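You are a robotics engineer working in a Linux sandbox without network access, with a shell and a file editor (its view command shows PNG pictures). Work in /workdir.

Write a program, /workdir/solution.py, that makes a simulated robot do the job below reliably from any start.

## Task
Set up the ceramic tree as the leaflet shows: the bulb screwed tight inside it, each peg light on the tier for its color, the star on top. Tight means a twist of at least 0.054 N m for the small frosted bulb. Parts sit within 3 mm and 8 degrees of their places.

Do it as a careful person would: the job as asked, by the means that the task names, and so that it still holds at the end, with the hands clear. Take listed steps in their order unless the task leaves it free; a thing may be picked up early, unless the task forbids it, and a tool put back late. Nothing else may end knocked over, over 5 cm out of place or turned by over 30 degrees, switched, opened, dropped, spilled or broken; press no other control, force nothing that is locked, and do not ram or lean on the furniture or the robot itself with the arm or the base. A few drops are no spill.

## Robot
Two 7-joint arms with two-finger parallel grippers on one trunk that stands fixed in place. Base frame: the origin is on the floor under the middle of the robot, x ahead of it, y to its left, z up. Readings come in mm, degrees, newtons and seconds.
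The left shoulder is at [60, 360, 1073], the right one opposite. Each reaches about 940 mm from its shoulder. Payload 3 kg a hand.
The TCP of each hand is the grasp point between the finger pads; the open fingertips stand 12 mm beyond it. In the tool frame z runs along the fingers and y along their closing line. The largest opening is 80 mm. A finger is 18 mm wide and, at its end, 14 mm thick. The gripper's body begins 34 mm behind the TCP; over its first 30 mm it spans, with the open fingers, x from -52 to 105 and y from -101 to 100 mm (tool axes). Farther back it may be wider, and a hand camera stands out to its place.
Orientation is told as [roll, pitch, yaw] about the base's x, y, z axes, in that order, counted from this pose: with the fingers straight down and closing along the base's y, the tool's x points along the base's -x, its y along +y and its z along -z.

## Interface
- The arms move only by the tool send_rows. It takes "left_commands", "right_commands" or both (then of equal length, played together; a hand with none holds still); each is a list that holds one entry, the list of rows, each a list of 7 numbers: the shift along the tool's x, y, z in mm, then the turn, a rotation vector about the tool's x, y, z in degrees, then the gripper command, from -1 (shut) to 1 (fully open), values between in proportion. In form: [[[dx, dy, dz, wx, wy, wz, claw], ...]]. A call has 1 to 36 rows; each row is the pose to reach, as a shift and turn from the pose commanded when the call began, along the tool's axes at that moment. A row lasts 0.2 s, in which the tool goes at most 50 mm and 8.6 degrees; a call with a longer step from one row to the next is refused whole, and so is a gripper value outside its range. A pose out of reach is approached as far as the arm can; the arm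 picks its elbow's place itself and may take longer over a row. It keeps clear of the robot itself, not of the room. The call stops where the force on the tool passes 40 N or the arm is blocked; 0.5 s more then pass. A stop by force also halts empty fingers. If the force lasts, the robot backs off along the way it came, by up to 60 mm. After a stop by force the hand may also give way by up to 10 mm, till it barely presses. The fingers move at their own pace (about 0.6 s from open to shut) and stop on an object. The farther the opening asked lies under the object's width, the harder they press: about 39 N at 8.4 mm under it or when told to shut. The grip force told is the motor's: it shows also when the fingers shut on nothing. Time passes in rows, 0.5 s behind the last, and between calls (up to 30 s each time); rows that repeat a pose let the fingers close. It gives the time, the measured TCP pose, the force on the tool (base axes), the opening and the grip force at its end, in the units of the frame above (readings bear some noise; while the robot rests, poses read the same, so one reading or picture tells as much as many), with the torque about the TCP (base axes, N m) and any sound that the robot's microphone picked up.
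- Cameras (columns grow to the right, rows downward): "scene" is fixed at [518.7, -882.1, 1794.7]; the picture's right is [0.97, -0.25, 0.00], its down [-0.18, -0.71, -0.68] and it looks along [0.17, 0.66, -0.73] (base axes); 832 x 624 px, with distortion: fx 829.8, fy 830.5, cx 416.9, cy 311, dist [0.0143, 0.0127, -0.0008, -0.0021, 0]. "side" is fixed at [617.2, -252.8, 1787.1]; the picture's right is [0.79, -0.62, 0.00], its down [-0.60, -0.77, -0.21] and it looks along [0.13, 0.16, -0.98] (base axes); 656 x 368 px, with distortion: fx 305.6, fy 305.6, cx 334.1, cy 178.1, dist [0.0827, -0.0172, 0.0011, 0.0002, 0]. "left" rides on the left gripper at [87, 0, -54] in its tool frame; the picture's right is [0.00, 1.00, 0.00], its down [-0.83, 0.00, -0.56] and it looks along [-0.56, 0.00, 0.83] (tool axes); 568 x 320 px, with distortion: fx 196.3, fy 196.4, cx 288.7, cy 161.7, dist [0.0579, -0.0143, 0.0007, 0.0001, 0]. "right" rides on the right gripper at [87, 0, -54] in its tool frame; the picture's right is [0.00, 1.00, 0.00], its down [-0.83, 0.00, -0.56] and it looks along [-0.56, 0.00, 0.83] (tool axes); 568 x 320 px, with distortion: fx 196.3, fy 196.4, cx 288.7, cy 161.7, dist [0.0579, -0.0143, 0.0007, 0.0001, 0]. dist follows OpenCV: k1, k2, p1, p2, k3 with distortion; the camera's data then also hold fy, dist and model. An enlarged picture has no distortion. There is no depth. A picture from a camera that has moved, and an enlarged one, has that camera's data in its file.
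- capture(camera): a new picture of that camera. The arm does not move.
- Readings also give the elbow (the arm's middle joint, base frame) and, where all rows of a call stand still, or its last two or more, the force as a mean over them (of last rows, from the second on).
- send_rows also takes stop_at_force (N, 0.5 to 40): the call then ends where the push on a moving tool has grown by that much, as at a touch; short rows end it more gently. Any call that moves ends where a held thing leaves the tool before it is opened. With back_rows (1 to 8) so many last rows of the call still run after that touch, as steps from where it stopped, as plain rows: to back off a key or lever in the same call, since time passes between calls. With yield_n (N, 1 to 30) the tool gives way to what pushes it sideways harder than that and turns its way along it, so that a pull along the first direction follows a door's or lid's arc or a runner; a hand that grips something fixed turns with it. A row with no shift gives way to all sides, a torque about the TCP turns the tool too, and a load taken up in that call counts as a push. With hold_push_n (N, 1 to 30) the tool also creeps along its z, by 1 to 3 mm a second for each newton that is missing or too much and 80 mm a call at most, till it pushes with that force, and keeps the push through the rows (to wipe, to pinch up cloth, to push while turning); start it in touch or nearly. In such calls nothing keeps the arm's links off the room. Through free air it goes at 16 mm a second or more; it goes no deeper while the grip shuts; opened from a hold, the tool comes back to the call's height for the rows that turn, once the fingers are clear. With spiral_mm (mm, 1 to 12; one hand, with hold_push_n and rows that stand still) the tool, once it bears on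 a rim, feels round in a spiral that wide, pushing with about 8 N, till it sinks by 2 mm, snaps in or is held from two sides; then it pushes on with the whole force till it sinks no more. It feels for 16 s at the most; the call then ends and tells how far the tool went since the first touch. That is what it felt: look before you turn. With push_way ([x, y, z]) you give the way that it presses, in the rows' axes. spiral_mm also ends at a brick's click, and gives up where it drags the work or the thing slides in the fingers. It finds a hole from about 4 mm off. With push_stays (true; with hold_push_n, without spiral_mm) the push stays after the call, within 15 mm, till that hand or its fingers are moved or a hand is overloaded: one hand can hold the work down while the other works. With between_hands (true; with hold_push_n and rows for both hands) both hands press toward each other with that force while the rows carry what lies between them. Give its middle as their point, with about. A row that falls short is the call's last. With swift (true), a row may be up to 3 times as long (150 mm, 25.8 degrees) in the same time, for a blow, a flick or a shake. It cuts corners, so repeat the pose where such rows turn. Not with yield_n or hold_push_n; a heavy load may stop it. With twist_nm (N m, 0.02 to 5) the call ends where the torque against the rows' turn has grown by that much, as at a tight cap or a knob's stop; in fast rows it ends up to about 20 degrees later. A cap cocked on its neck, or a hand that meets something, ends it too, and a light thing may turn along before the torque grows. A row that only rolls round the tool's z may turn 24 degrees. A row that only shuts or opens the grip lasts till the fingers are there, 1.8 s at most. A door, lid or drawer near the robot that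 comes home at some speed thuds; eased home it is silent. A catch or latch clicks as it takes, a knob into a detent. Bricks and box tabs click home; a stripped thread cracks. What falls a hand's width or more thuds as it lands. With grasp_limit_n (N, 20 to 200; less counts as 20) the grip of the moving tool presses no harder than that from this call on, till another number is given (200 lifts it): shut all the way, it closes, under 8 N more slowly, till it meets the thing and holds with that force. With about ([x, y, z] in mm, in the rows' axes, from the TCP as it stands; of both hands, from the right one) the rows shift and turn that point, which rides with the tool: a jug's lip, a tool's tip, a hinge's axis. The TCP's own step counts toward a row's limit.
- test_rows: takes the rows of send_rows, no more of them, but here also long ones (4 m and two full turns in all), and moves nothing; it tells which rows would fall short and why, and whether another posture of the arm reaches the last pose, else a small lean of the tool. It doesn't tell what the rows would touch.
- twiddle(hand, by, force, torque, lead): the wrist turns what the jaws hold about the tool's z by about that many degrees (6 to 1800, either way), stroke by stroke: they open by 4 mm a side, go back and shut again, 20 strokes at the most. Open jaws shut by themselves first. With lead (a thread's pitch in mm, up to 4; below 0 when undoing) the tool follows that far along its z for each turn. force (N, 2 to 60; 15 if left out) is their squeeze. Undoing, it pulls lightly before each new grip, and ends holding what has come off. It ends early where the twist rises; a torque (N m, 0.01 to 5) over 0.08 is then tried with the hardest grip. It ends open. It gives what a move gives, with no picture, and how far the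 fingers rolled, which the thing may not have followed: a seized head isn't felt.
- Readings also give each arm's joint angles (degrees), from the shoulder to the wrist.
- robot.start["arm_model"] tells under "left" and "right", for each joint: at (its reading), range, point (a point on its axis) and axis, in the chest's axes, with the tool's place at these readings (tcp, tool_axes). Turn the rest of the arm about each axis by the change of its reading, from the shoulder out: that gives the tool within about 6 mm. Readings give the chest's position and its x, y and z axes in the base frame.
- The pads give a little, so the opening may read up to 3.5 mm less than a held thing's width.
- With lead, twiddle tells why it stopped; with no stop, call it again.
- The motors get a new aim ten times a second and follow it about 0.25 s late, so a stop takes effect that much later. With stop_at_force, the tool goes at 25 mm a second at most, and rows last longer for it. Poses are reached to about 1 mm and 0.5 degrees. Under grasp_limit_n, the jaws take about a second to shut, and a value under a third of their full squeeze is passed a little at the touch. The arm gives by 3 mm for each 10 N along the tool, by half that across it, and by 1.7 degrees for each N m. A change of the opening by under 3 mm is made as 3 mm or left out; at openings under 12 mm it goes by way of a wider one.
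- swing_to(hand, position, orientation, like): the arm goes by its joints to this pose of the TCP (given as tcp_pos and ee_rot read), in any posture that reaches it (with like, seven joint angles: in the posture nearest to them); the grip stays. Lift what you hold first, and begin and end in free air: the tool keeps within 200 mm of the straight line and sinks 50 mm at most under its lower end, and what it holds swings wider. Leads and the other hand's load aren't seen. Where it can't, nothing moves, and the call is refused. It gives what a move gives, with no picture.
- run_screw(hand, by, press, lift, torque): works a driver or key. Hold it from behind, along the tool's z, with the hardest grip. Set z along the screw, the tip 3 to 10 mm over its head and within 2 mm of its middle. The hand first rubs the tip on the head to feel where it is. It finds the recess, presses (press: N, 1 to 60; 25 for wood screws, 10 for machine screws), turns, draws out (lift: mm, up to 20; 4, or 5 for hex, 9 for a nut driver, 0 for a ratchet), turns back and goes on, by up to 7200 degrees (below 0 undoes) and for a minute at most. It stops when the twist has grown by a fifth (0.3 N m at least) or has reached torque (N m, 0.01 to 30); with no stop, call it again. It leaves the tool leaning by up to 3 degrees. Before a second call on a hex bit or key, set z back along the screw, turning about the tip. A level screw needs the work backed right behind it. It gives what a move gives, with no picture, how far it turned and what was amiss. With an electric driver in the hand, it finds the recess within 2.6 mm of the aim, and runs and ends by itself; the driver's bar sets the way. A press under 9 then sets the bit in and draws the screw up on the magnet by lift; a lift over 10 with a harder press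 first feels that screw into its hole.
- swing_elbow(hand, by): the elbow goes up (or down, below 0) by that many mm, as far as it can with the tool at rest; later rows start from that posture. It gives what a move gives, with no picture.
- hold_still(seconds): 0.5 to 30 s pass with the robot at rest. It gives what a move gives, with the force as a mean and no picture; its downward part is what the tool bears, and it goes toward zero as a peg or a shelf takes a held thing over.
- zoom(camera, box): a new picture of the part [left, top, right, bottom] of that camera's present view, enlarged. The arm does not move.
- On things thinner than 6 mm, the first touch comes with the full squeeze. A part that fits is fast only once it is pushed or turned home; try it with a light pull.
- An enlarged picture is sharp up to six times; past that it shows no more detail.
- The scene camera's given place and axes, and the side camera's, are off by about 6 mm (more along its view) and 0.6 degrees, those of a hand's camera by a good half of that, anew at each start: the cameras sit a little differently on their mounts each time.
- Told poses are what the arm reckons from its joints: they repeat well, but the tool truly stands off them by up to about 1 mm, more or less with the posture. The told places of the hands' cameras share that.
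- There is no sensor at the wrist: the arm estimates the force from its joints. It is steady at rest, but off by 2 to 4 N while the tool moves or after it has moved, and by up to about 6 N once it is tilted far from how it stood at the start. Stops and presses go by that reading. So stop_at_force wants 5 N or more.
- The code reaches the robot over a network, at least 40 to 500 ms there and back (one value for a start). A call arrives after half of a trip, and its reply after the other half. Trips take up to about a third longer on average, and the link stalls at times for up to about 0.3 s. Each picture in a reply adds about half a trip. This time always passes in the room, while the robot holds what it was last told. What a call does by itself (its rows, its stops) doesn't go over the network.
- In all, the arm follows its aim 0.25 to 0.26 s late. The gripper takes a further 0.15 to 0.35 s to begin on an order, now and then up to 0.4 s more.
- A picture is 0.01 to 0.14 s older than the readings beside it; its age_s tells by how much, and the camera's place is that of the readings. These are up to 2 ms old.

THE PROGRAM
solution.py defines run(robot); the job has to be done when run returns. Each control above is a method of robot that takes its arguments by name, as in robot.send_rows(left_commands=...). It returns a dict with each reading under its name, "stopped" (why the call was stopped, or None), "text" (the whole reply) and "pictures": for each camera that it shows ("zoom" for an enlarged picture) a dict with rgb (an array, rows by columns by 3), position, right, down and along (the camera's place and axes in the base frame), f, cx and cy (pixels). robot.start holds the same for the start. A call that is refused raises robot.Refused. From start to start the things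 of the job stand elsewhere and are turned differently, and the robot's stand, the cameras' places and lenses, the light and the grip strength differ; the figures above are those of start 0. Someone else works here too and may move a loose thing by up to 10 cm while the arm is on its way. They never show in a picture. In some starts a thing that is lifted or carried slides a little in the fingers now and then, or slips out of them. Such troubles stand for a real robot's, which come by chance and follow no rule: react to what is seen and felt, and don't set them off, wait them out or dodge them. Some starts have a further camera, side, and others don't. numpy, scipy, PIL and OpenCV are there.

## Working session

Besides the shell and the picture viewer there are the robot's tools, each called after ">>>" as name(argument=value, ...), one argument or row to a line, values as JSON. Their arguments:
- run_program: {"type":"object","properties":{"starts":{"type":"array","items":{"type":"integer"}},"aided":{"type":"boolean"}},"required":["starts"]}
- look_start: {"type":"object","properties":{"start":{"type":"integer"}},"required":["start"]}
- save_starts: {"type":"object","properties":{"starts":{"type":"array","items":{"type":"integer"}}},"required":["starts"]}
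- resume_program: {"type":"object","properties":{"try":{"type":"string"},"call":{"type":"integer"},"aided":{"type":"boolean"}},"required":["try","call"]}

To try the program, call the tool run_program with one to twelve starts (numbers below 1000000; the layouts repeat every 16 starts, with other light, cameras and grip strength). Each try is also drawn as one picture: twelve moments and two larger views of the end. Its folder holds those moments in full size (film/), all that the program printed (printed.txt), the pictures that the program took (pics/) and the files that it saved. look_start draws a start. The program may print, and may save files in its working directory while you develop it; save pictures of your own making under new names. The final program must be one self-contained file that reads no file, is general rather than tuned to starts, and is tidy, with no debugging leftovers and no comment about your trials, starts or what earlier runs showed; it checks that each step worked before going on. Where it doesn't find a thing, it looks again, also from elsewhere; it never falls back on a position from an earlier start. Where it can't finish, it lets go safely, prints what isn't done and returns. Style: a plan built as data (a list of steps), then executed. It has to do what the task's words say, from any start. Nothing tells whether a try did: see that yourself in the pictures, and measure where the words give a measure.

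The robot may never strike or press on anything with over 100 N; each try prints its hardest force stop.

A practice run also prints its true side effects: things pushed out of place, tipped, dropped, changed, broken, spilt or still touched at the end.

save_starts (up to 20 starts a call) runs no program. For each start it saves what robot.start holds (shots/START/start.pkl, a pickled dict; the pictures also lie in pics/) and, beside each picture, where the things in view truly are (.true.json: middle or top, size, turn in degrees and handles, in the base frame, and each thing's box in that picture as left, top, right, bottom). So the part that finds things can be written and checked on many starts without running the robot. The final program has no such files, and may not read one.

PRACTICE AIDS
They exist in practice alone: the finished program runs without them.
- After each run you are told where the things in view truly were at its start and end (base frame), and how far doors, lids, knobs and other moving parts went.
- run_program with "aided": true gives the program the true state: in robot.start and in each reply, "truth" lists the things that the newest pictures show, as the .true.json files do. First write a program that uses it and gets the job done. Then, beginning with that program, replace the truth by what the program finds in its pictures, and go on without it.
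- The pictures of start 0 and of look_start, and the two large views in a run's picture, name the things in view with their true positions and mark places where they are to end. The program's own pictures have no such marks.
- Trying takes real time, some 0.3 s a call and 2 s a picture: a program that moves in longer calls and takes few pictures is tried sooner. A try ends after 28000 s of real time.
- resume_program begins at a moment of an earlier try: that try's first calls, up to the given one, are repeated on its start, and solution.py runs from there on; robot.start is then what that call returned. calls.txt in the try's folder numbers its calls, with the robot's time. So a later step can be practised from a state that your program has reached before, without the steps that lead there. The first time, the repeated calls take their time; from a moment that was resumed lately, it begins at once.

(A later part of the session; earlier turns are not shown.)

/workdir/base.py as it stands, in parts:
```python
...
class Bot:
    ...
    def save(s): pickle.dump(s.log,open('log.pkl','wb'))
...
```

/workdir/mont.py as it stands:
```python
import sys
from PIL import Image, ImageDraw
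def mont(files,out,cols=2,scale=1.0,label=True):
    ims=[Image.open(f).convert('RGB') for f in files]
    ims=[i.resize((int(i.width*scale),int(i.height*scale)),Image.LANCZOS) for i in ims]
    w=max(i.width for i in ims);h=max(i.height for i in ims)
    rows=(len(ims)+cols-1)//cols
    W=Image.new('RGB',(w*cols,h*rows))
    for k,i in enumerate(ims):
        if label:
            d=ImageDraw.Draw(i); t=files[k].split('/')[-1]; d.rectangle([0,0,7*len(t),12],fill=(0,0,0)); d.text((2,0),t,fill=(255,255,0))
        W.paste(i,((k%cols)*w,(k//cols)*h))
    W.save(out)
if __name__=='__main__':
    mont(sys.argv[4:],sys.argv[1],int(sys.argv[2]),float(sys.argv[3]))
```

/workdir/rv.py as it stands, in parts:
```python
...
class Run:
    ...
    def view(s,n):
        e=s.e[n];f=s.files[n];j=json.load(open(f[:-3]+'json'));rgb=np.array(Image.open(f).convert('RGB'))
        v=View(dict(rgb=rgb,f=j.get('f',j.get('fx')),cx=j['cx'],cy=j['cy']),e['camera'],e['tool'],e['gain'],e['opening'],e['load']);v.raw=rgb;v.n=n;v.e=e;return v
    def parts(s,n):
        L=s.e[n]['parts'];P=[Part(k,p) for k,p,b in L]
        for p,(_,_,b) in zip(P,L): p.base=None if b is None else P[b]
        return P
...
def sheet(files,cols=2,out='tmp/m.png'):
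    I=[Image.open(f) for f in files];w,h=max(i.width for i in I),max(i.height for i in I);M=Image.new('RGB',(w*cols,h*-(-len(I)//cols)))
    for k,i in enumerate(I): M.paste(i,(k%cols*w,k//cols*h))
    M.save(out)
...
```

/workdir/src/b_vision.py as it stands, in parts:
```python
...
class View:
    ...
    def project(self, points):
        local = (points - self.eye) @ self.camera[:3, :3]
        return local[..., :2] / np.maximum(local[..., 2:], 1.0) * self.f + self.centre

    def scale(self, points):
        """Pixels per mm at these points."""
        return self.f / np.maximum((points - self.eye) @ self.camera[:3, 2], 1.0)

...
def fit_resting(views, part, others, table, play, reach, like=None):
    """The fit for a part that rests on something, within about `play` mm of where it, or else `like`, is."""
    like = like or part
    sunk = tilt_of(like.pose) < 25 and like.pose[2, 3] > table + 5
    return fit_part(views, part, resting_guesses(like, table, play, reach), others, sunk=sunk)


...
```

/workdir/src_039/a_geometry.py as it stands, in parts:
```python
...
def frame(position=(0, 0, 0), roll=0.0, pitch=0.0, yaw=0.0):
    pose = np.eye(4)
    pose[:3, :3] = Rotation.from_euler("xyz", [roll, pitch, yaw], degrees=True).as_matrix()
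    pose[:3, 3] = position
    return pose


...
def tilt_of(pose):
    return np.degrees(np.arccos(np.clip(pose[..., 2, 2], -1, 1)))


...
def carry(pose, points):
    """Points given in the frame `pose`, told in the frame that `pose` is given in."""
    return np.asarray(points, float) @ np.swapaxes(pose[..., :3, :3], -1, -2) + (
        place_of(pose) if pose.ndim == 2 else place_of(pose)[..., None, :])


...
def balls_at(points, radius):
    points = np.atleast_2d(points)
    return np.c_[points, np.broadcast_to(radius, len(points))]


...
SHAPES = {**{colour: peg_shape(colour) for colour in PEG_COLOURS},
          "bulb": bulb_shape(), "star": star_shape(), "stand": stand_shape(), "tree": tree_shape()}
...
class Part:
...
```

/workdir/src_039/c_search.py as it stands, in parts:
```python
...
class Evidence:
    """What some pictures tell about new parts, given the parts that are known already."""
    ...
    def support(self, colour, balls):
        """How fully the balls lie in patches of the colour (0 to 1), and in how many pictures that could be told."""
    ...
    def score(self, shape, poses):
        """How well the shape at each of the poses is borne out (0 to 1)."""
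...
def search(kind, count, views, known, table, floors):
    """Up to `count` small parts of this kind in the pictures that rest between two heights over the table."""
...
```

```bash
cd /workdir && cat src/b_vision.py; cat rv.py; cat t72.py
```

```text
# ------------------------------------------------------------------------------------------------ pictures

class View:
    """An undistorted picture with the pose of its camera (x right, y down, z along) and of the tool."""

    def __init__(self, picture, camera, tool, gain, opening, load=()):
        self.rgb = picture["rgb"].astype(np.float32) * gain
        self.f, self.centre = picture["f"], np.array([picture["cx"], picture["cy"]]) - 0.5
        self.camera, self.tool, self.opening, self.load = camera, tool, opening, list(load)
        self.size = self.rgb.shape[:2]
        self.cache = {}

    @property
    def eye(self):
        return place_of(self.camera)

    def project(self, points):
        local = (points - self.eye) @ self.camera[:3, :3]
        return local[..., :2] / np.maximum(local[..., 2:], 1.0) * self.f + self.centre

    def scale(self, points):
        """Pixels per mm at these points."""
        return self.f / np.maximum((points - self.eye) @ self.camera[:3, 2], 1.0)

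    def rays(self, pixels):
        return np.c_[(pixels - self.centre) / self.f, np.ones(len(pixels))] @ self.camera[:3, :3].T

    @staticmethod
    def sample(image, pixels):
        return ndimage.map_coordinates(image, [pixels[..., 1], pixels[..., 0]], np.float32, order=1, cval=np.nan)

    def stencil(self, hulls, grow=0):
        """Where these convex pieces lie in the picture."""
        mask = np.zeros(self.size, np.uint8)
        for points in hulls:
            pixels = np.clip(self.project(points[self.scale(points) < self.f / 5]), -8000, 8000)
            if len(pixels):
                cv2.fillConvexPoly(mask, cv2.convexHull(np.round(pixels * 8).astype(np.int32)), 1, shift=3)
        return cv2.dilate(mask, np.ones((2 * grow + 1,) * 2, np.uint8))

    def fingers(self):
        inner = self.opening / 2
        boxes = [((-9, inner + 1, -6), (9, inner + 14, 10)), ((-11, inner + 9, -34), (11, inner + 26, -6))]
        return [carry(self.tool, block(low, high) * [1, side, 1]) for low, high in boxes for side in (-1, 1)]

    def contrast(self, colour):
        """A picture that is bright where things have this colour, in the shade as in the light."""
        if colour not in self.cache:
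            shade = (self.rgb.max(2) + 0.6) / 1.3 if colour in (*PEG_COLOURS, "brass") else 1
            self.cache[colour] = self.rgb @ np.array(CONTRASTS[colour], np.float32) / shade
        return self.cache[colour]

    def mask(self, colour):
        if "masks" not in self.cache:
            self.cache["masks"] = colour_masks(self.rgb)
        return self.cache["masks"][colour]

    def thickness(self, colour):
        """For each pixel, how deep it lies inside a patch of this colour."""
        if (colour, "thickness") not in self.cache:
            mask = cv2.morphologyEx(self.mask(colour).astype(np.uint8), cv2.MORPH_CLOSE, np.ones((3, 3), np.uint8))
            if colour != "white":
                mask = ndimage.binary_fill_holes(mask).astype(np.uint8)
            self.cache[colour, "thickness"] = cv2.distanceTransform(mask, cv2.DIST_L2, 5)
        return self.cache[colour, "thickness"]


CONTRASTS = {"red": (1, -0.8, -0.2), "yellow": (0.5, 0.5, -1), "brass": (0.6, 0.4, -1), "blue": (-0.8, -0.2, 1),
             "white": (0.2, 0.3, 0.5), "black": (-0.3, -0.4, -0.3), "rim": (1, -0.6, 0.6)}


def table_colour(rgb):
    """The colour of the pixels that have the picture's commonest tint, whatever the camera's cast."""
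    pixels = rgb[::6, ::6].reshape(-1, 3) + 1
    tints = np.log(pixels[:, ::2] / pixels[:, 1:2])
    return np.median(pixels[max(cKDTree(tints).query_ball_point(tints[::20], 0.06), key=len)], axis=0)


def colour_masks(rgb):
    """Colour classes of a picture whose gain makes the table grey, at a level near 1."""
    hue, saturation, value = cv2.split(cv2.cvtColor(cv2.GaussianBlur(rgb, (0, 0), 0.7), cv2.COLOR_RGB2HSV))
    pale = saturation < 0.13
    level = np.clip(np.median(value[pale]), 0.7, 1.3) if pale.any() else 1.0

    def near(middle, width):
        return np.abs(wrapped(hue - middle)) < width

    return {"red": near(357, 15) & (saturation > 0.42) & (value > 0.25),
            "yellow": (near(47, 11) & (saturation > 0.55) | near(51, 9) & (saturation > 0.38)) & (value > 0.4),
            "brass": near(44, 12) & (saturation > 0.5) | near(48, 8) & (saturation > 0.33),
            "blue": near(225, 22) & (saturation > 0.38) & (value > 0.25),
            "green": near(140, 35) & (saturation > 0.25),
            "wood": near(31, 11) & (saturation > 0.22) & (saturation < 0.65),
            "white": (saturation < 0.2) & (value > 1.14 * level),
            "black": (value < 0.62 * level) & (saturation < 0.4),
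            "table": (saturation < 0.1) & (np.abs(value / level - 0.95) < 0.35)}


# ------------------------------------------------------------------------------------------------ fitting

def line_edges(view, colour, points, along, inward):
    """Edge samples on a line; `inward` points to the side that has the colour."""
    pixels = view.project(points)
    normals = unit(view.project(points + along) - pixels)[:, ::-1] * [1, -1]
    normals *= -np.sign(np.sum((view.project(points + inward) - pixels) * normals, axis=1))[:, None]
    return colour, points, normals


def outline_edges(view, part, ignored, sunk):
    """Edge samples along the outline of a part, but for its stem if that is sunk in a hole."""
    hulls = part.hulls()
    own = view.stencil(hulls)
    for (colour, _), hull in zip(part.shape.pieces, hulls):
        pixels = view.project(hull)
        corners = cv2.convexHull(pixels.astype(np.float32), returnPoints=False)[:, 0]
        corners = np.r_[corners, corners[0]]
        sides = np.diff(pixels[corners], axis=0)
        run = np.r_[0, np.cumsum(norm(sides, axis=1))]
        stations = np.linspace(0, run[-1], int(np.clip(run[-1] / 2, 8, 120)), endpoint=False)
        points = np.transpose([np.interp(stations, run, values) for values in hull[corners].T])
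        normals = unit(sides[np.searchsorted(run, stations, "right") - 1])[:, ::-1] * [1, -1]
        seen = view.sample(own | ignored, view.project(points) + 2.5 * normals) == 0
        if sunk:
            seen &= (points - place_of(part.pose)) @ axis_of(part.pose) > STEM - 0.5
        yield colour, points[seen], normals[seen]


def rim_edges(view, tree, ignored):
    """Edge samples along the visible stretches of the tree's rims."""
    posts = [carry(tree.pose, mouth + lathe((-11, 7.5), (1, 7.5))) for tier in TIERS[:3] for mouth in tier.mouths()]
    hidden = ignored | view.stencil(posts)
    for tier, hull in reversed(list(zip(TIERS, tree.hulls()))):
        angles = np.linspace(0.3, 360.3, tier.tips * 22, endpoint=False)
        points = carry(tree.pose, tier.rim(angles))
        along = unit(carry(tree.pose, tier.rim(angles + 0.2)) - points)
        outward, up = np.cross(along, axis_of(tree.pose)), axis_of(tree.pose)
        seen = np.sum((outward + up) * unit(view.eye - points), axis=1) > 0.4
        seen &= view.sample(hidden, view.project(points)) == 0
        yield line_edges(view, "rim", points[seen], along[seen], (outward - up)[seen])
        hidden = hidden | view.stencil([hull], 2)


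def stand_edges(view, stand, ignored):
    """Edge samples round the socket and round those of the red dots that face the camera."""
    def shown(colour, points, along, inward, wanted=True):
        seen = wanted & (view.sample(ignored, view.project(points)) == 0)
        along, inward = np.broadcast_to(along, points.shape), np.broadcast_to(inward, points.shape)
        return line_edges(view, colour, points[seen], along[seen], inward[seen])

    up = axis_of(stand)
    facing = stand @ frame(yaw=bearing(carry(inv(stand), view.eye)))
    ways = ring(1, 0, 60, -60)[:21] @ facing[:3, :3].T
    slope = np.tan(np.radians(elevation(carry(inv(stand), view.eye) - RIM_TOP * UP)))
    yield shown("black", carry(stand, 34.4 * UP) + 11 * ways, np.cross(up, ways), up, slope > 0.42)
    yield shown("black", carry(stand, (SOCKET_TOP - 0.3) * UP) - 10.7 * ways, np.cross(up, ways), ways - up)
    for side in (-1, 1):
        points = np.linspace((1, 11 * side, 35), (1, 11 * side, SOCKET_TOP - 1.5), 15)
        over_rim = points[:, 2] > RIM_TOP + 1.5 - 36 * slope
        yield shown("black", carry(facing, points), up, -side * facing[:3, 1], over_rim)
    for dot in carry(stand, STAND_DOTS):
        outward, sight = unit(dot - carry(stand, -20 * UP)), unit(view.eye - dot)
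        ways = unit(np.cross(sight, ring(1, 0, 16) @ view.camera[:3, :3].T))
        in_sight = (ways @ outward > -0.3) & (outward @ sight > 0.1)
        yield shown("red", dot + 2.6 * ways, np.cross(sight, ways), -ways, in_sight)


PAD_LINES = [((8.75, 3, 9.82), (8.75, 8, 9.82), (0, 0, -1)), ((8.75, 9.15, -4), (8.75, 9.15, 8), (0, -1, 0)),
             ((7, 7.64, -5.8), (-7, 7.64, -5.8), (0, -1, 0)), ((-8.75, 2, -5.18), (-8.75, 7, -5.18), (0, 0, 1))]


def pad_edges(view, tool):
    """Edge samples along the black finger pads."""
    for (start, end, inward), side in itertools.product(PAD_LINES, (-1, 1)):
        mirror = np.array([1, side, 1])
        points = carry(tool, (np.linspace(start, end, 16) + [0, view.opening / 2, 0]) * mirror)
        yield line_edges(view, "black", points, unit(points[1] - points[0]), tool[:3, :3] @ (inward * mirror))


def trace(view, colour, points, normals, reach):
    """For each edge sample, the plane through the eye in which the nearest strong edge lies, and its strength."""
    pixels = view.project(points)
    span = np.ceil(max(2.0, reach * np.median(view.scale(points))))
    steps = np.arange(-span - 1.5, span + 1.6, 0.5)
    profile = view.sample(view.contrast(colour), pixels[:, None] + normals[:, None] * steps[:, None])
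    fall, steps = np.nan_to_num(profile[:, :-4] - profile[:, 4:]), steps[2:-2]
    if colour == "white":
        fall = np.abs(fall)
    best = np.clip(np.argmax(fall * (1 - 0.4 * (steps / steps[-1]) ** 2), axis=1), 1, len(steps) - 2)
    before, peak, after = (fall[np.arange(len(best)), best + k] for k in (-1, 0, 1))
    offset = steps[best] + np.clip((before - after) / np.minimum(before - 2 * peak + after, -1e-6), -2, 2) / 4
    across = np.sum(((pixels - view.centre) + normals * offset[:, None]) * normals, axis=1) / view.f
    planes = unit(np.c_[normals, -across]) @ view.camera[:3, :3].T
    return planes, np.clip(peak / 0.08 - 0.5, 0, 1)


def fit_edges(views, edges, guess, pivot, play, reach, axes):
    """Moves a pose till its edges lie on those of the pictures.

    `play` holds the expected errors of the guess: three shifts and three turns about `pivot`, along `axes`.
    Returns the pose and the share of the edge samples that agree with it.
    """
    spread = np.r_[play[:3], np.radians(play[3:]), 0.5]
    change, pose, agreed = np.zeros(7), guess, 0.0
    for reach in np.geomspace(reach, 0.8, 5):
        found = [(points, *trace(view, colour, points, normals, reach), np.tile(view.eye, (len(points), 1)),
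                  1 / view.scale(points))
                 for view in views for colour, points, normals in edges(view, pose) if len(points)]
        if not found:
            return guess, 0.0
        points, planes, strength, eyes, pixel = (np.concatenate(column) for column in zip(*found))
        local = carry(inv(pose), points)
        noise = np.hypot(0.1, 0.4 * pixel)
        for _ in range(4):
            points = carry(pose, local)
            miss = np.sum(planes * (points - eyes), axis=1) + change[6] * pixel
            arms = points - pivot - axes @ change[:3]
            slope = np.c_[planes @ axes, np.cross(arms, planes) @ axes, pixel] * spread
            weight = strength / (1 + (miss / np.maximum(reach / 3, noise)) ** 2) / noise ** 2
            weight *= min(1.0, 40 * len(views) / len(miss))
            change += spread * np.linalg.solve(slope.T @ (slope * weight[:, None]) + np.eye(7),
                                               -slope.T @ (weight * miss) - change / np.maximum(spread, 1e-9))
            motion = frame(pivot + axes @ change[:3])
            motion[:3, :3] = Rotation.from_rotvec(axes @ change[3:6]).as_matrix()
            pose = motion @ shifted(guess, -pivot)
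        agreed = np.mean(strength * (np.abs(miss) < 3 * noise))
    return pose, agreed


def edges_of(part, views, others=(), held=False, sunk=False):
    """The function that gives the part's edges in a view at a pose."""
    def in_the_way(view):
        nearer = [other for other in others if other not in (part, part.base) and (
            other.kind == part.kind or other.base is part or view.scale(other.middle) > view.scale(part.middle))]
        return view.stencil(hulls_of(nearer) + view.fingers() + ([] if held else view.load), 2)

    ignored = {view: in_the_way(view) for view in views}
    if part.kind == "tree":
        return lambda view, pose: rim_edges(view, Part("tree", pose), ignored[view])
    if part.kind == "stand":
        return lambda view, pose: stand_edges(view, pose, ignored[view])
    return lambda view, pose: outline_edges(view, Part(part.kind, pose), ignored[view], sunk)


@dataclass
class Guess:
    """Where a fit begins.  The play is along the given axes, or else along the part's own."""
    pose: np.ndarray
    play: tuple
    reach: float
    handicap: float = 0.0
    axes: np.ndarray = None


def fit_part(views, part, guesses, others=(), held=False, sunk=False):
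    """The part's pose as the pictures show it, and how well they agree."""
    edges, fits = edges_of(part, views, others, held, sunk), []
    for guess in guesses:
        axes = (guess.pose if guess.axes is None else guess.axes)[:3, :3]
        pose, agreed = fit_edges(views, edges, guess.pose, carry(guess.pose, part.shape.middle * UP),
                                 np.array(guess.play, float), guess.reach, axes)
        fits.append((agreed - guess.handicap, pose, agreed))
    return max(fits, key=lambda fit: fit[0])[1:]


def held_guesses(part, tool):
    """The part is in the fingers as it was, or has slid.  The star is seen edge on, which hides its distance."""
    depth = part.kind != "star"
    firm = (0.7, 0.5, 0.7, 0.5, 0.5, 1) if part.kind in BIG_PARTS else (depth, 0.3, 1, 1, 1, 1)
    return [Guess(part.pose, firm, 3.5, 0, tool), Guess(part.pose, (4 * depth, 0.5, 4, 2, 8, 2), 8.0, 0.12, tool)]


def resting_guesses(part, table, play, reach):
    pose, shifts = part.pose, (play, play, play)
    if part.kind == "stand":
        return [Guess(pose @ frame(yaw=turn), (play, play, min(play, 1.5), 0, 0, 2), reach, abs(turn) / 200)
                for turn in (0, 6, -6, 12, -12)]
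    if part.kind == "tree":
        plumb = frame([*part.middle[:2], table + TREE_SEAT if part.base else pose[2, 3]], yaw=yaw_of(pose))
        return [Guess(plumb, (*shifts, 0.2, 0.2, play), reach), Guess(pose, (*shifts, 3, 3, play), reach, 0.1)]
    twist = 2 * play * (part.kind == "star")
    if part.upright:
        plumb = frame(part.middle - part.shape.middle * UP, yaw=yaw_of(pose))
        return [Guess(plumb, (*shifts, 0, 0, twist), reach), Guess(pose, (*shifts, 10, 10, twist), reach, 0.15)]
    if part.examined:
        return [Guess(pose, (play, play, 0, 0, 0, 3 * play), reach, axes=np.eye(3))]
    others = [pose @ turn for turn in part.shape.lookalikes if tilt_of(pose @ turn) < 125]
    return [Guess(option, (*shifts, 3 * play, 3 * play, twist), reach) for option in (pose, *others)]


def fit_resting(views, part, others, table, play, reach, like=None):
    """The fit for a part that rests on something, within about `play` mm of where it, or else `like`, is."""
    like = like or part
    sunk = tilt_of(like.pose) < 25 and like.pose[2, 3] > table + 5
    return fit_part(views, part, resting_guesses(like, table, play, reach), others, sunk=sunk)


def best_shift(views, edges, pose, offsets, gap):
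    """Of the given shifts of a pose, the one whose edges meet the most contrast: (score, shifted pose)."""
    score = np.zeros(len(offsets))
    for view in views:
        for colour, points, normals in edges(view, pose):
            pixels, image = view.project(points + offsets[:, None]), view.contrast(colour)
            step = normals * gap * view.scale(points)[:, None]
            fall = view.sample(image, pixels - step) - view.sample(image, pixels + step)
            score += np.tanh(np.nan_to_num(fall) / 0.6).sum(1)
    return score.max(), shifted(pose, offsets[np.argmax(score)])


def true_mount(view):
    """The camera's pose on the tool, from where the picture shows the finger pads, and how well they agree."""
    sight = unit(place_of(view.tool) - view.eye)
    axes = np.array([view.tool[:3, 1], np.cross(sight, view.tool[:3, 1]), sight])
    _, tool = best_shift([view], pad_edges, view.tool, lattice((9, 0.6), (9, 0.6), (12, 2)) @ axes, 0.6)
    tool, agreed = fit_edges([view], pad_edges, tool, view.eye, np.array([3, 3, 3, 0.22, 0.22, 0.22]), 1.5, axes.T)
    return inv(tool) @ view.camera, agreed
"""offline replay of views saved by dbg.py"""
import sys,time,pickle,glob,json,os
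exec(''.join(open(f).read() for f in sorted(glob.glob('src/*.py'))))
from PIL import Image,ImageDraw
from mont import mont
np.set_printoptions(precision=1,suppress=True,linewidth=190)
def kind(n):
    k=[c for c in('red','yellow','blue','stand','star','bulb') if c in n];return k[0] if k else 'tree'
HH={'stand':24,'tree':98.5,'star':29.5,'bulb':26.5}
class Run:
    def __init__(s,r):
        s.dir=glob.glob(f'runs/{r}*')[0] if not os.path.isdir(f'runs/{r}') else f'runs/{r}';s.d=pickle.load(open(s.dir+'/dbg.pkl','rb'));s.e={e['n']:e for e in s.d['views']}
        s.files=dict(zip(s.e,sorted(glob.glob(s.dir+'/pics/*_zoom.png'),key=lambda f:int(os.path.basename(f).split('_')[0]))))
    def view(s,n):
        e=s.e[n];f=s.files[n];j=json.load(open(f[:-3]+'json'));rgb=np.array(Image.open(f).convert('RGB'))
        v=View(dict(rgb=rgb,f=j.get('f',j.get('fx')),cx=j['cx'],cy=j['cy']),e['camera'],e['tool'],e['gain'],e['opening'],e['load']);v.raw=rgb;v.n=n;v.e=e;return v
    def parts(s,n):
        L=s.e[n]['parts'];P=[Part(k,p) for k,p,b in L]
        for p,(_,_,b) in zip(P,L): p.base=None if b is None else P[b]
        return P
    def ground(s):
        g=Ground.__new__(Ground);g.__dict__.update(s.d['ground']);B=[]
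        for b in g.boards: x=Board.__new__(Board);x.__dict__.update(b);B.append(x)
        g.boards=B;return g
    def err(s,n,k,pose):
        c=carry(pose,HH.get(k,19.5)*UP);T=[t for t in s.e[n]['truth'] if kind(t['name'])==k]
        if not T: return None
        t=min(T,key=lambda t:norm(c-t['centre']));return c-t['centre']
def show(v,name,edges=(),hulls=(),S=1,pts=()):
    im=Image.fromarray(v.raw);im=im.resize((int(im.width*S),int(im.height*S)),Image.LANCZOS);d=ImageDraw.Draw(im)
    for c,P,n in edges:
        for p in v.project(P): d.point(tuple((p+.5)*S),fill=(255,0,255))
    for P in hulls:
        H=cv2.convexHull(v.project(P).astype(np.float32))[:,0];d.polygon([tuple((p+.5)*S) for p in H],outline=(0,255,255))
    for P in pts:
        p=(v.project(np.array(P))+.5)*S;d.ellipse([*(p-1.5),*(p+1.5)],fill=(0,255,0))
    d.text((3,3),str(v.n),fill=(255,255,0));im.save(f'tmp/{name}.png');return f'tmp/{name}.png'
def sheet(files,cols=2,out='tmp/m.png'):
    I=[Image.open(f) for f in files];w,h=max(i.width for i in I),max(i.height for i in I);M=Image.new('RGB',(w*cols,h*-(-len(I)//cols)))
    for k,i in enumerate(I): M.paste(i,(k%cols*w,k//cols*h))
    M.save(out)
if __name__=='__main__':
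    R=Run(sys.argv[1]);N=list(map(int,sys.argv[2].split(',')));S=float(sys.argv[3]) if len(sys.argv)>3 else 1
    sheet([show(R.view(n),f'v{n}',S=S,hulls=hulls_of([p for p in R.parts(n) if p.kind in sys.argv[4].split(',')]) if len(sys.argv)>4 else ()) for n in N],2 if S>.6 else 3)
from mock import *
def load(run,n=None):
    d=pickle.load(open(f'runs/{run}/dbg.pkl','rb'));e=d['views'][-1] if n is None else [v for v in d['views'] if v['n']==n][0]
    rob=Mock(0);j=Job(rob);rob.job=j
    fill(j.scene,([(k,p) for k,p,b in e['parts']],d['ground']));j.scene.ground.far_end=d['ground']['far_end']
    for p,(k,pose,b) in zip(j.scene.parts,e['parts']): p.pose=pose;p.base=None if b is None else j.scene.parts[b]
    for h in j.hands: h.tool=h.aim=h.home
    return j
if __name__=='__main__':
    j=load('030_start3020');s=j.scene;st=s.one('stand');print(st.pose[:3,3],s.ground.far_end,[h.shoulder for h in j.hands])
    sp=s.space(st)
    for g in HANDLING['stand'].standing:
        for h in j.hands:
            P=equal_poses(st,False);T=P@g.tool
            strain=h.strain(T);k=np.argmin(strain)
            if np.isfinite(strain[k]): print(h.name,orientation_of(T[k]),'strain %.2f'%strain[k],'gap',sp.arm_gaps(h,g,T[np.isfinite(strain)]),'cost',s.pick_costs(sp,h,g,'stand',P).min())
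    print(s.moves(st,frame((770,80,750))@SPINS)[:2])
    print([ (p.kind,p.middle) for p in s.parts if p.kind in ('tree','star')])
```

```bash
cd /workdir && cat > /tmp/a.py <<'E'
from rv import *
R=Run('039_start5017')
print(sorted(R.e)[:30])
F=[]
for n in (19,21,23,33,35,45,47,85):
    if n not in R.e: continue
    v=R.view(n);p=v.project(np.array([752,-203,762.]));s=v.scale(np.array([752,-203,762.]))
    im=Image.fromarray(v.raw).crop((int(p[0]-45*s),int(p[1]-45*s),int(p[0]+45*s),int(p[1]+45*s))).resize((300,300),Image.LANCZOS);im.save(f'tmp/c{n}.png');F.append(f'tmp/c{n}.png')
sheet(F,4)
E
PYTHONPATH=. python3 /tmp/a.py
```

```text
Traceback (most recent call last):
  File "/tmp/a.py", line 1, in <module>
    from rv import *
  File "/workdir/rv.py", line 3, in <module>
    exec(''.join(open(f).read() for f in sorted(glob.glob('src/*.py'))))
    ~~~~^^^^^^^^^^^^^^^^^^^^^^^^^^^^^^^^^^^^^^^^^^^^^^^^^^^^^^^^^^^^^^^^
  File "<string>", line 9, in <module>
ModuleNotFoundError: No module named 'cv2'
```

View /workdir/tmp/m.png

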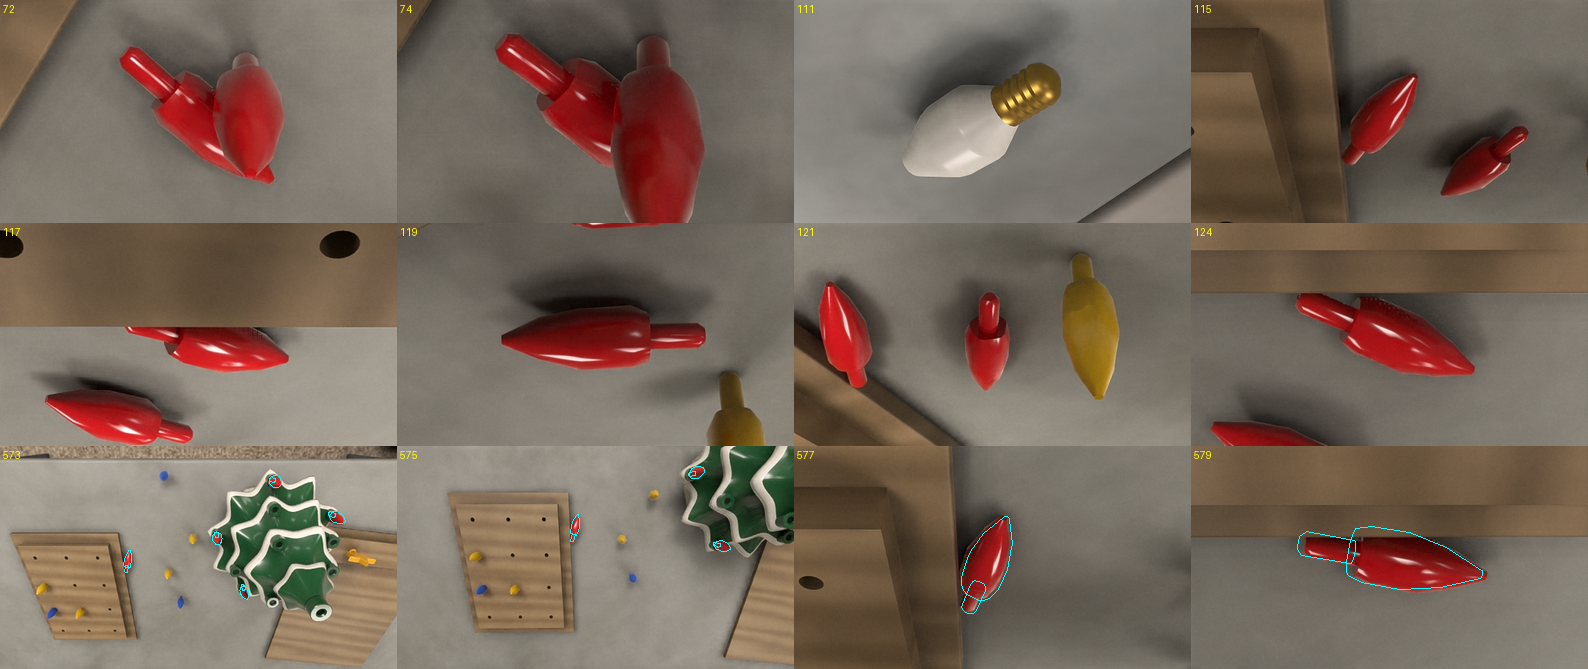

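```bash
cd /workdir && echo $PYTHONPATH; cp /tmp/a.py t80.py && python3 t80.py
```

```text
[4, 5, 8, 9, 12, 14, 16, 19, 21, 23, 26, 28, 30, 33, 35, 37, 40, 42, 45, 47, 50, 52, 61, 66, 68, 78, 80, 85, 87, 93]
```

View /workdir/tmp/m.png

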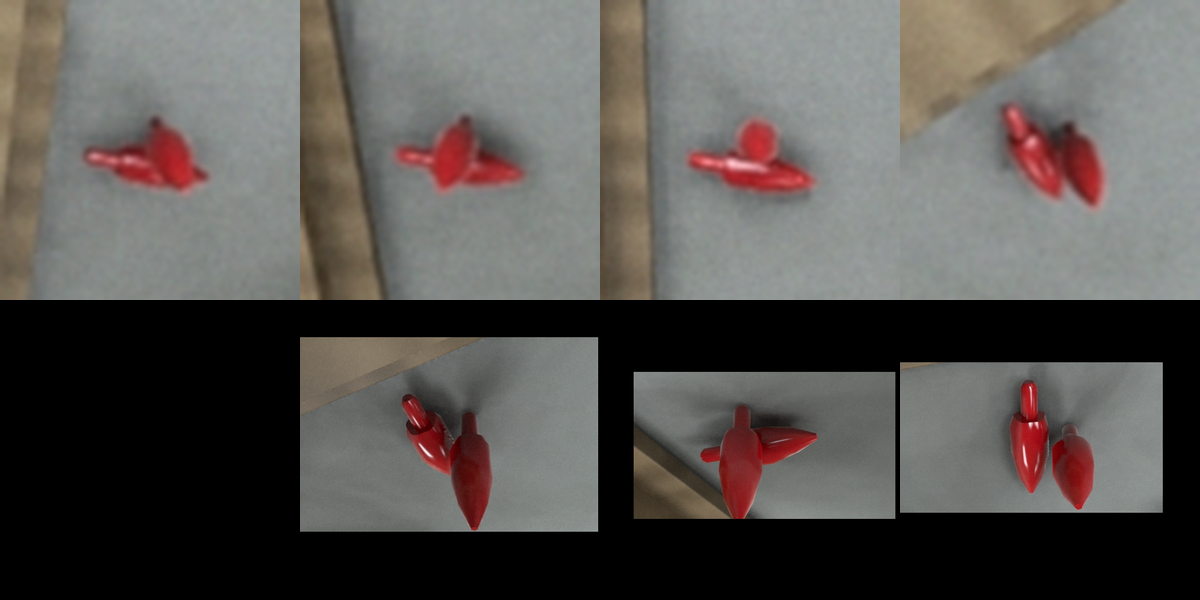

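```bash
cd /workdir && cat > t80.py <<'E'
from rv import *
R=Run('039_start5017')
for N in ([12,14,16,19,21,23],[12,14,16,19,21,23,26,28,30,33,35,37],[45,47]):
    V=[R.view(n) for n in N];P=R.parts(40 if N[0]<40 else 50)
    table=750.5 
    sh=SHAPES['red'];true=frame((746,-202,750))
    ev=Evidence(V,P)
    print('score true',ev.score(sh,true[None]))
    colour,cores=sh.cores[0]
    print(cores)
    b=balls_at(carry(true,cores[:,:3]),cores[:,3])
    print(ev.support('red',b))
    seeds=ev.seeds(sh,np.arange(745,800,1.5));print(len(seeds),seeds[:5])
    f=search('red',1,V,P,table,(-6,28));print([(p.middle,tilt_of(p.pose)) for p in f])
    p=Part('red',true);print(fit_resting(V,p,P,table,4,3.5))
E
python3 t80.py; grep -A18 IDENTIFY runs/*start5001/dbg.txt 2>/dev/null | head -5; ls runs | grep -E "start(9|1609|2009|2025|3001|3017|3033|4009|5001)$"
```

```text
score true [0.4]
[[ 0.   0.   6.   2. ]
 [ 0.   0.   9.5  2. ]
 [ 0.   0.  15.   4.8]
 [ 0.   0.  18.   5. ]
 [ 0.   0.  22.   4.9]
 [ 0.   0.  26.   4.2]
 [ 0.   0.  30.   3.6]
 [ 0.   0.  34.   2.2]]
(array([2.1, 3.1, 0.9, 0.9, 0. , 0. , 0. , 0. ]), array([4., 4., 1., 1., 0., 0., 0., 0.]))
0 []
[]
(array([[   1. ,    0. ,    0. ,  747.4],
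       [   0. ,    1. ,    0. , -201.3],
       [   0. ,    0. ,    1. ,  751.6],
       [   0. ,    0. ,    0. ,    1. ]]), np.float32(0.88461536))
score true [0.7]
[[ 0.   0.   6.   2. ]
 [ 0.   0.   9.5  2. ]
 [ 0.   0.  15.   4.8]
 [ 0.   0.  18.   5. ]
 [ 0.   0.  22.   4.9]
 [ 0.   0.  26.   4.2]
 [ 0.   0.  30.   3.6]
 [ 0.   0.  34.   2.2]]
(array([2.9, 4.3, 1.9, 1.9, 1. , 1. , 1. , 1. ]), array([7., 6., 2., 2., 1., 1., 1., 1.]))
0 []
[]
(array([[   1. ,    0. ,    0. ,  747.7],
       [   0. ,    1. ,    0. , -201.1],
       [   0. ,    0. ,    1. ,  753. ],
       [   0. ,    0. ,    0. ,    1. ]]), np.float32(0.87674737))
score true [0.7]
[[ 0.   0.   6.   2. ]
 [ 0.   0.   9.5  2. ]
 [ 0.   0.  15.   4.8]
 [ 0.   0.  18.   5. ]
 [ 0.   0.  22.   4.9]
 [ 0.   0.  26.   4.2]
 [ 0.   0.  30.   3.6]
 [ 0.   0.  34.   2.2]]
(array([2., 1., 1., 1., 1., 2., 2., 2.]), array([2., 1., 1., 1., 1., 2., 2., 2.]))
42 [[ 745.9 -202.4  773.5]
 [ 745.6 -202.5  773.5]
 [ 745.4 -202.8  773.5]
 [ 745.4 -202.4  775. ]
 [ 745.8 -202.4  776.5]]
[(array([ 745.8, -202.2,  769.5]), np.float64(0.0))]
(array([[   1. ,    0. ,    0. ,  745.8],
       [   0. ,    1. ,    0. , -202.2],
       [   0. ,    0. ,    1. ,  750.5],
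       [   0. ,    0. ,    0. ,    1. ]]), np.float32(0.9076372))
013_start9
021_start2009
022_start2009
024_start2025
026_start3001
030_start3017
030_start3033
031_start3017
032_start3017
033_start4009
037_start5001
```

```bash
cd /workdir && grep -nE "MOVE|TROUBLE|SLIDE|WORLD" runs/039_start5011/dbg.txt | cut -c1-200 | head -24; grep -n -A17 IDENTIFY runs/039_start5011/dbg.txt | head -40 | cut -c1-150
```

```text
39:[  28   62.9] MOVE right yellow park up [715.3  91.8 771.7] [  0. -26.  75.] -> [580.  -47.  776.1] [ -0. -26.  90.] cost 0.10 skew 0.0 w 11.6
54:[  42   93.9] MOVE right bulb park lying [597.5 189.6 766. ] [ -0.  -20.   54.3] -> [ 726.2 -303.2  765.9] [  0.  -20.2 105. ] cost 5.02 skew -30 w 11.4
60:[  47  136.5]   WORLD small frosted bulb [616. 197. 761.] -> [614. 201. 761.] tcp dist 19
62:[  48  139.4]   WORLD small frosted bulb [614. 201. 761.] -> [611. 207. 765.] tcp dist 21
68:[  53  156.5]   WORLD small frosted bulb [ 720. -283.  764.] -> [ 719. -279.  761.] tcp dist 25
77:[  61  204.4] MOVE left stand park up [844.8  73.9 795. ] [  0.  -22.  -12.7] -> [700.  110.  800.2] [  0. -22. -15.] cost 0.44 skew 0.0 w 22
94:[  77  239.9] MOVE right bulb seat lying [ 718.7 -273.6  766.5] [ -0.   36.9 105.5] -> [700.9 104.6 823.3] [  0.  -53.  105.4] cost 3.41 skew 0.0 w 22
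103:[  85  261.9]   WORLD red peg light [ 645. -256.  769.] -> [ 651. -296.  756.] tcp dist 90
122:[  98  287.2]   WORLD small frosted bulb [699. 112. 822.] -> [699. 111. 818.] tcp dist 9
128:[ 102  299.1] MOVE left bulb park up [698.4 112.9 827.2] [0. 0. 0.] -> [698.4 112.9 827.2] [0. 0. 0.] cost 0.11 skew 0.0 w 22
134:[ 108  380.7]   WORLD small frosted bulb [699. 111. 818.] -> [699. 114. 811.] tcp dist 9
158:[ 127  468.3] MOVE left tree seat up [783.5 287.1 956.3] [ -0.   -0.1 -42.2] -> [701.  111.6 980.2] [  0.    0.  -64.3] cost 0.01 skew 0.0 w 18
177:[ 143  506.7] MOVE right red seat up [653.6  -3.  771.7] [  0. -26.  75.] -> [728.7  31.2 838.2] [  0.  -25.9 101.8] cost 0.40 skew 0.0 w 11.6
204:[ 164  544.5] MOVE right red seat up [ 647.8 -211.9  771.7] [  0. -26.  90.] -> [634.   62.4 837.6] [  0.  -26.   44.7] cost 0.78 skew 0.0 w 11.6
230:[ 186  590.5] MOVE left red seat up [ 641.5 -248.   767.2] [  0. -26. -45.] -> [633.1 165.4 838. ] [  0.2 -26.1 -48.6] cost 1.06 skew 0.0 w 11.6
241:[ 194  614.4] MOVE right red seat up [ 812.1 -262.   771.7] [  0. -26. -15.] -> [631.2 162.6 838. ] [  0.1 -26.2 -20.6] cost 0.74 skew 0.0 w 11.6
269:[ 216  666.3] MOVE left tree seat up [702.5 115.1 981.2] [  -0.1    0.2 -154.2] -> [703.  115.8 981.2] [ 0.   0.  25.6] cost 0.62 skew 0.0 w 18
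293:[ 234  709.3] MOVE right red seat lying [ 652.7 -296.6  765.8] [ -0.   48.2 -63.2] -> [613.7 112.  832.1] [ -0.  -45.1 -12.4] cost 2.59 skew 0.0 w 11.6
322:[ 256  756.5] TROUBLE run:2340 | <lambda>:2318 | mount:2489 | mount:2223 | clear:2206 the red part can't be picked up
353:[ 274  807.3] MOVE right red seat up [ 718.7 -124.8  793.3] [  0. -26.  60.] -> [676.8  30.5 839.6] [ -0.2 -25.8  73.6] cost 0.37 skew 0.0 w 11.6
381:[ 296  855.7] MOVE left tree seat up [699.9 115.3 980.8] [  0.    0.1 -63.5] -> [701.  112.  981.3] [  0.    0.  -64.4] cost 0.12 skew 0.0 w 18
400:[ 312  890.5] MOVE right yellow seat up [554.4  79.4 783. ] [ -0. -26.  15.] -> [637.5 101.8 884.1] [ -0.1 -25.9   9. ] cost 0.50 skew 0.0 w 11.6
427:[ 333  929.1] MOVE right yellow seat up [580.3 -46.4 788. ] [  0. -26. 105.] -> [714.8  52.  883.4] [ -0.1 -26.2 106.9] cost 0.30 skew 0.0 w 11.6
431:[ 336  935.6] MOVE right yellow seat up [581.  -48.7 778.5] [  0. -26. 105.] -> [714.8  52.  883.4] [ -0.1 -26.2 106.9] cost 0.29 skew 0.0 w 11.6
15:[  23   45.6] IDENTIFY True 16 table 755.1315298405293 12s
16-[  23   45.6]       boards [(array([730.3, 322.1]), 180, array([142., 109.])), (array([ 747.3, -118.9]), 0, array([109.,  84.]))]
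17-[  23   45.6]       stand [844.8  73.9 796.1] tilt 0 
18-[  23   45.6]       tree [783.7 286.9 839.3] tilt 0 
19-[  23   45.6]       star [620.2 279.  800.4] tilt 0 
20-[  23   45.6]       bulb [620.7 196.9 766.1] tilt 90 
21-[  23   45.6]       red [ 647.8 -204.9  774.1] tilt 0 
22-[  23   45.6]       red [ 646.5 -253.   769.7] tilt 0 
23-[  23   45.6]       red [ 818.9 -263.9  774.1] tilt 0 
24-[  23   45.6]       red [ 722.  -119.1  785.1] tilt 0 
25-[  23   45.6]       red [655.4   3.7 774.1] tilt 0 
26-[  23   45.6]       yellow [561.3  81.7 774.1] tilt 0 
27-[  23   45.6]       yellow [ 770.9 -119.2  785.1] tilt 0 
28-[  23   45.6]       yellow [ 722.1 -168.8  785.1] tilt 0 
29-[  23   45.6]       yellow [717.1  98.6 774.1] tilt 0 
30-[  23   45.6]       blue [ 576.1 -109.4  774.1] tilt 0 
31-[  23   45.6]       blue [602.8  20.5 774.1] tilt 0 
32-[  23   45.6]       blue [ 770.9 -168.5  785.1] tilt 0 
--
335:[ 273  807.3] IDENTIFY True 16 table 750.2572534210384 4s
336-[ 273  807.3]       boards [(array([734.3, 328.1]), 180, array([142., 109.])), (array([ 748.3, -117.9]), 0, array([109.,  84.]))]
337-[ 273  807.3]       stand [701.  112.  791.3] tilt 0 
338-[ 273  807.3]       tree [700.9 112.3 865.2] tilt 0 on stand
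339-[ 273  807.3]       bulb [701. 112. 817.] tilt 0 on stand
340-[ 273  807.3]       red [762.9 159.8 831.4] tilt 0 on tree
341-[ 273  807.3]       red [622.7 110.1 831.5] tilt 0 on tree
342-[ 273  807.3]       red [765.4  67.9 831.9] tilt 0 on tree
343-[ 273  807.3]       red [674.8 185.9 831.2] tilt 0 on tree
344-[ 273  807.3]       star [620.  283.5 800.3] tilt 0 
345-[ 273  807.3]       red [ 722.2 -118.7  785.6] tilt 0 
346-[ 273  807.3]       yellow [578.5 -39.7 780.3] tilt 0 
347-[ 273  807.3]       yellow [561.2  81.2 775.3] tilt 0 
348-[ 273  807.3]       yellow [ 722.4 -168.4  785.7] tilt 0 
349-[ 273  807.3]       yellow [ 771.3 -118.8  787. ] tilt 0 
350-[ 273  807.3]       blue [602.2  20.8 769.3] tilt 0 
351-[ 273  807.3]       blue [ 576.1 -109.   773.8] tilt 0 
352-[ 273  807.3]       blue [ 771.2 -168.2  786.9] tilt 0 
```

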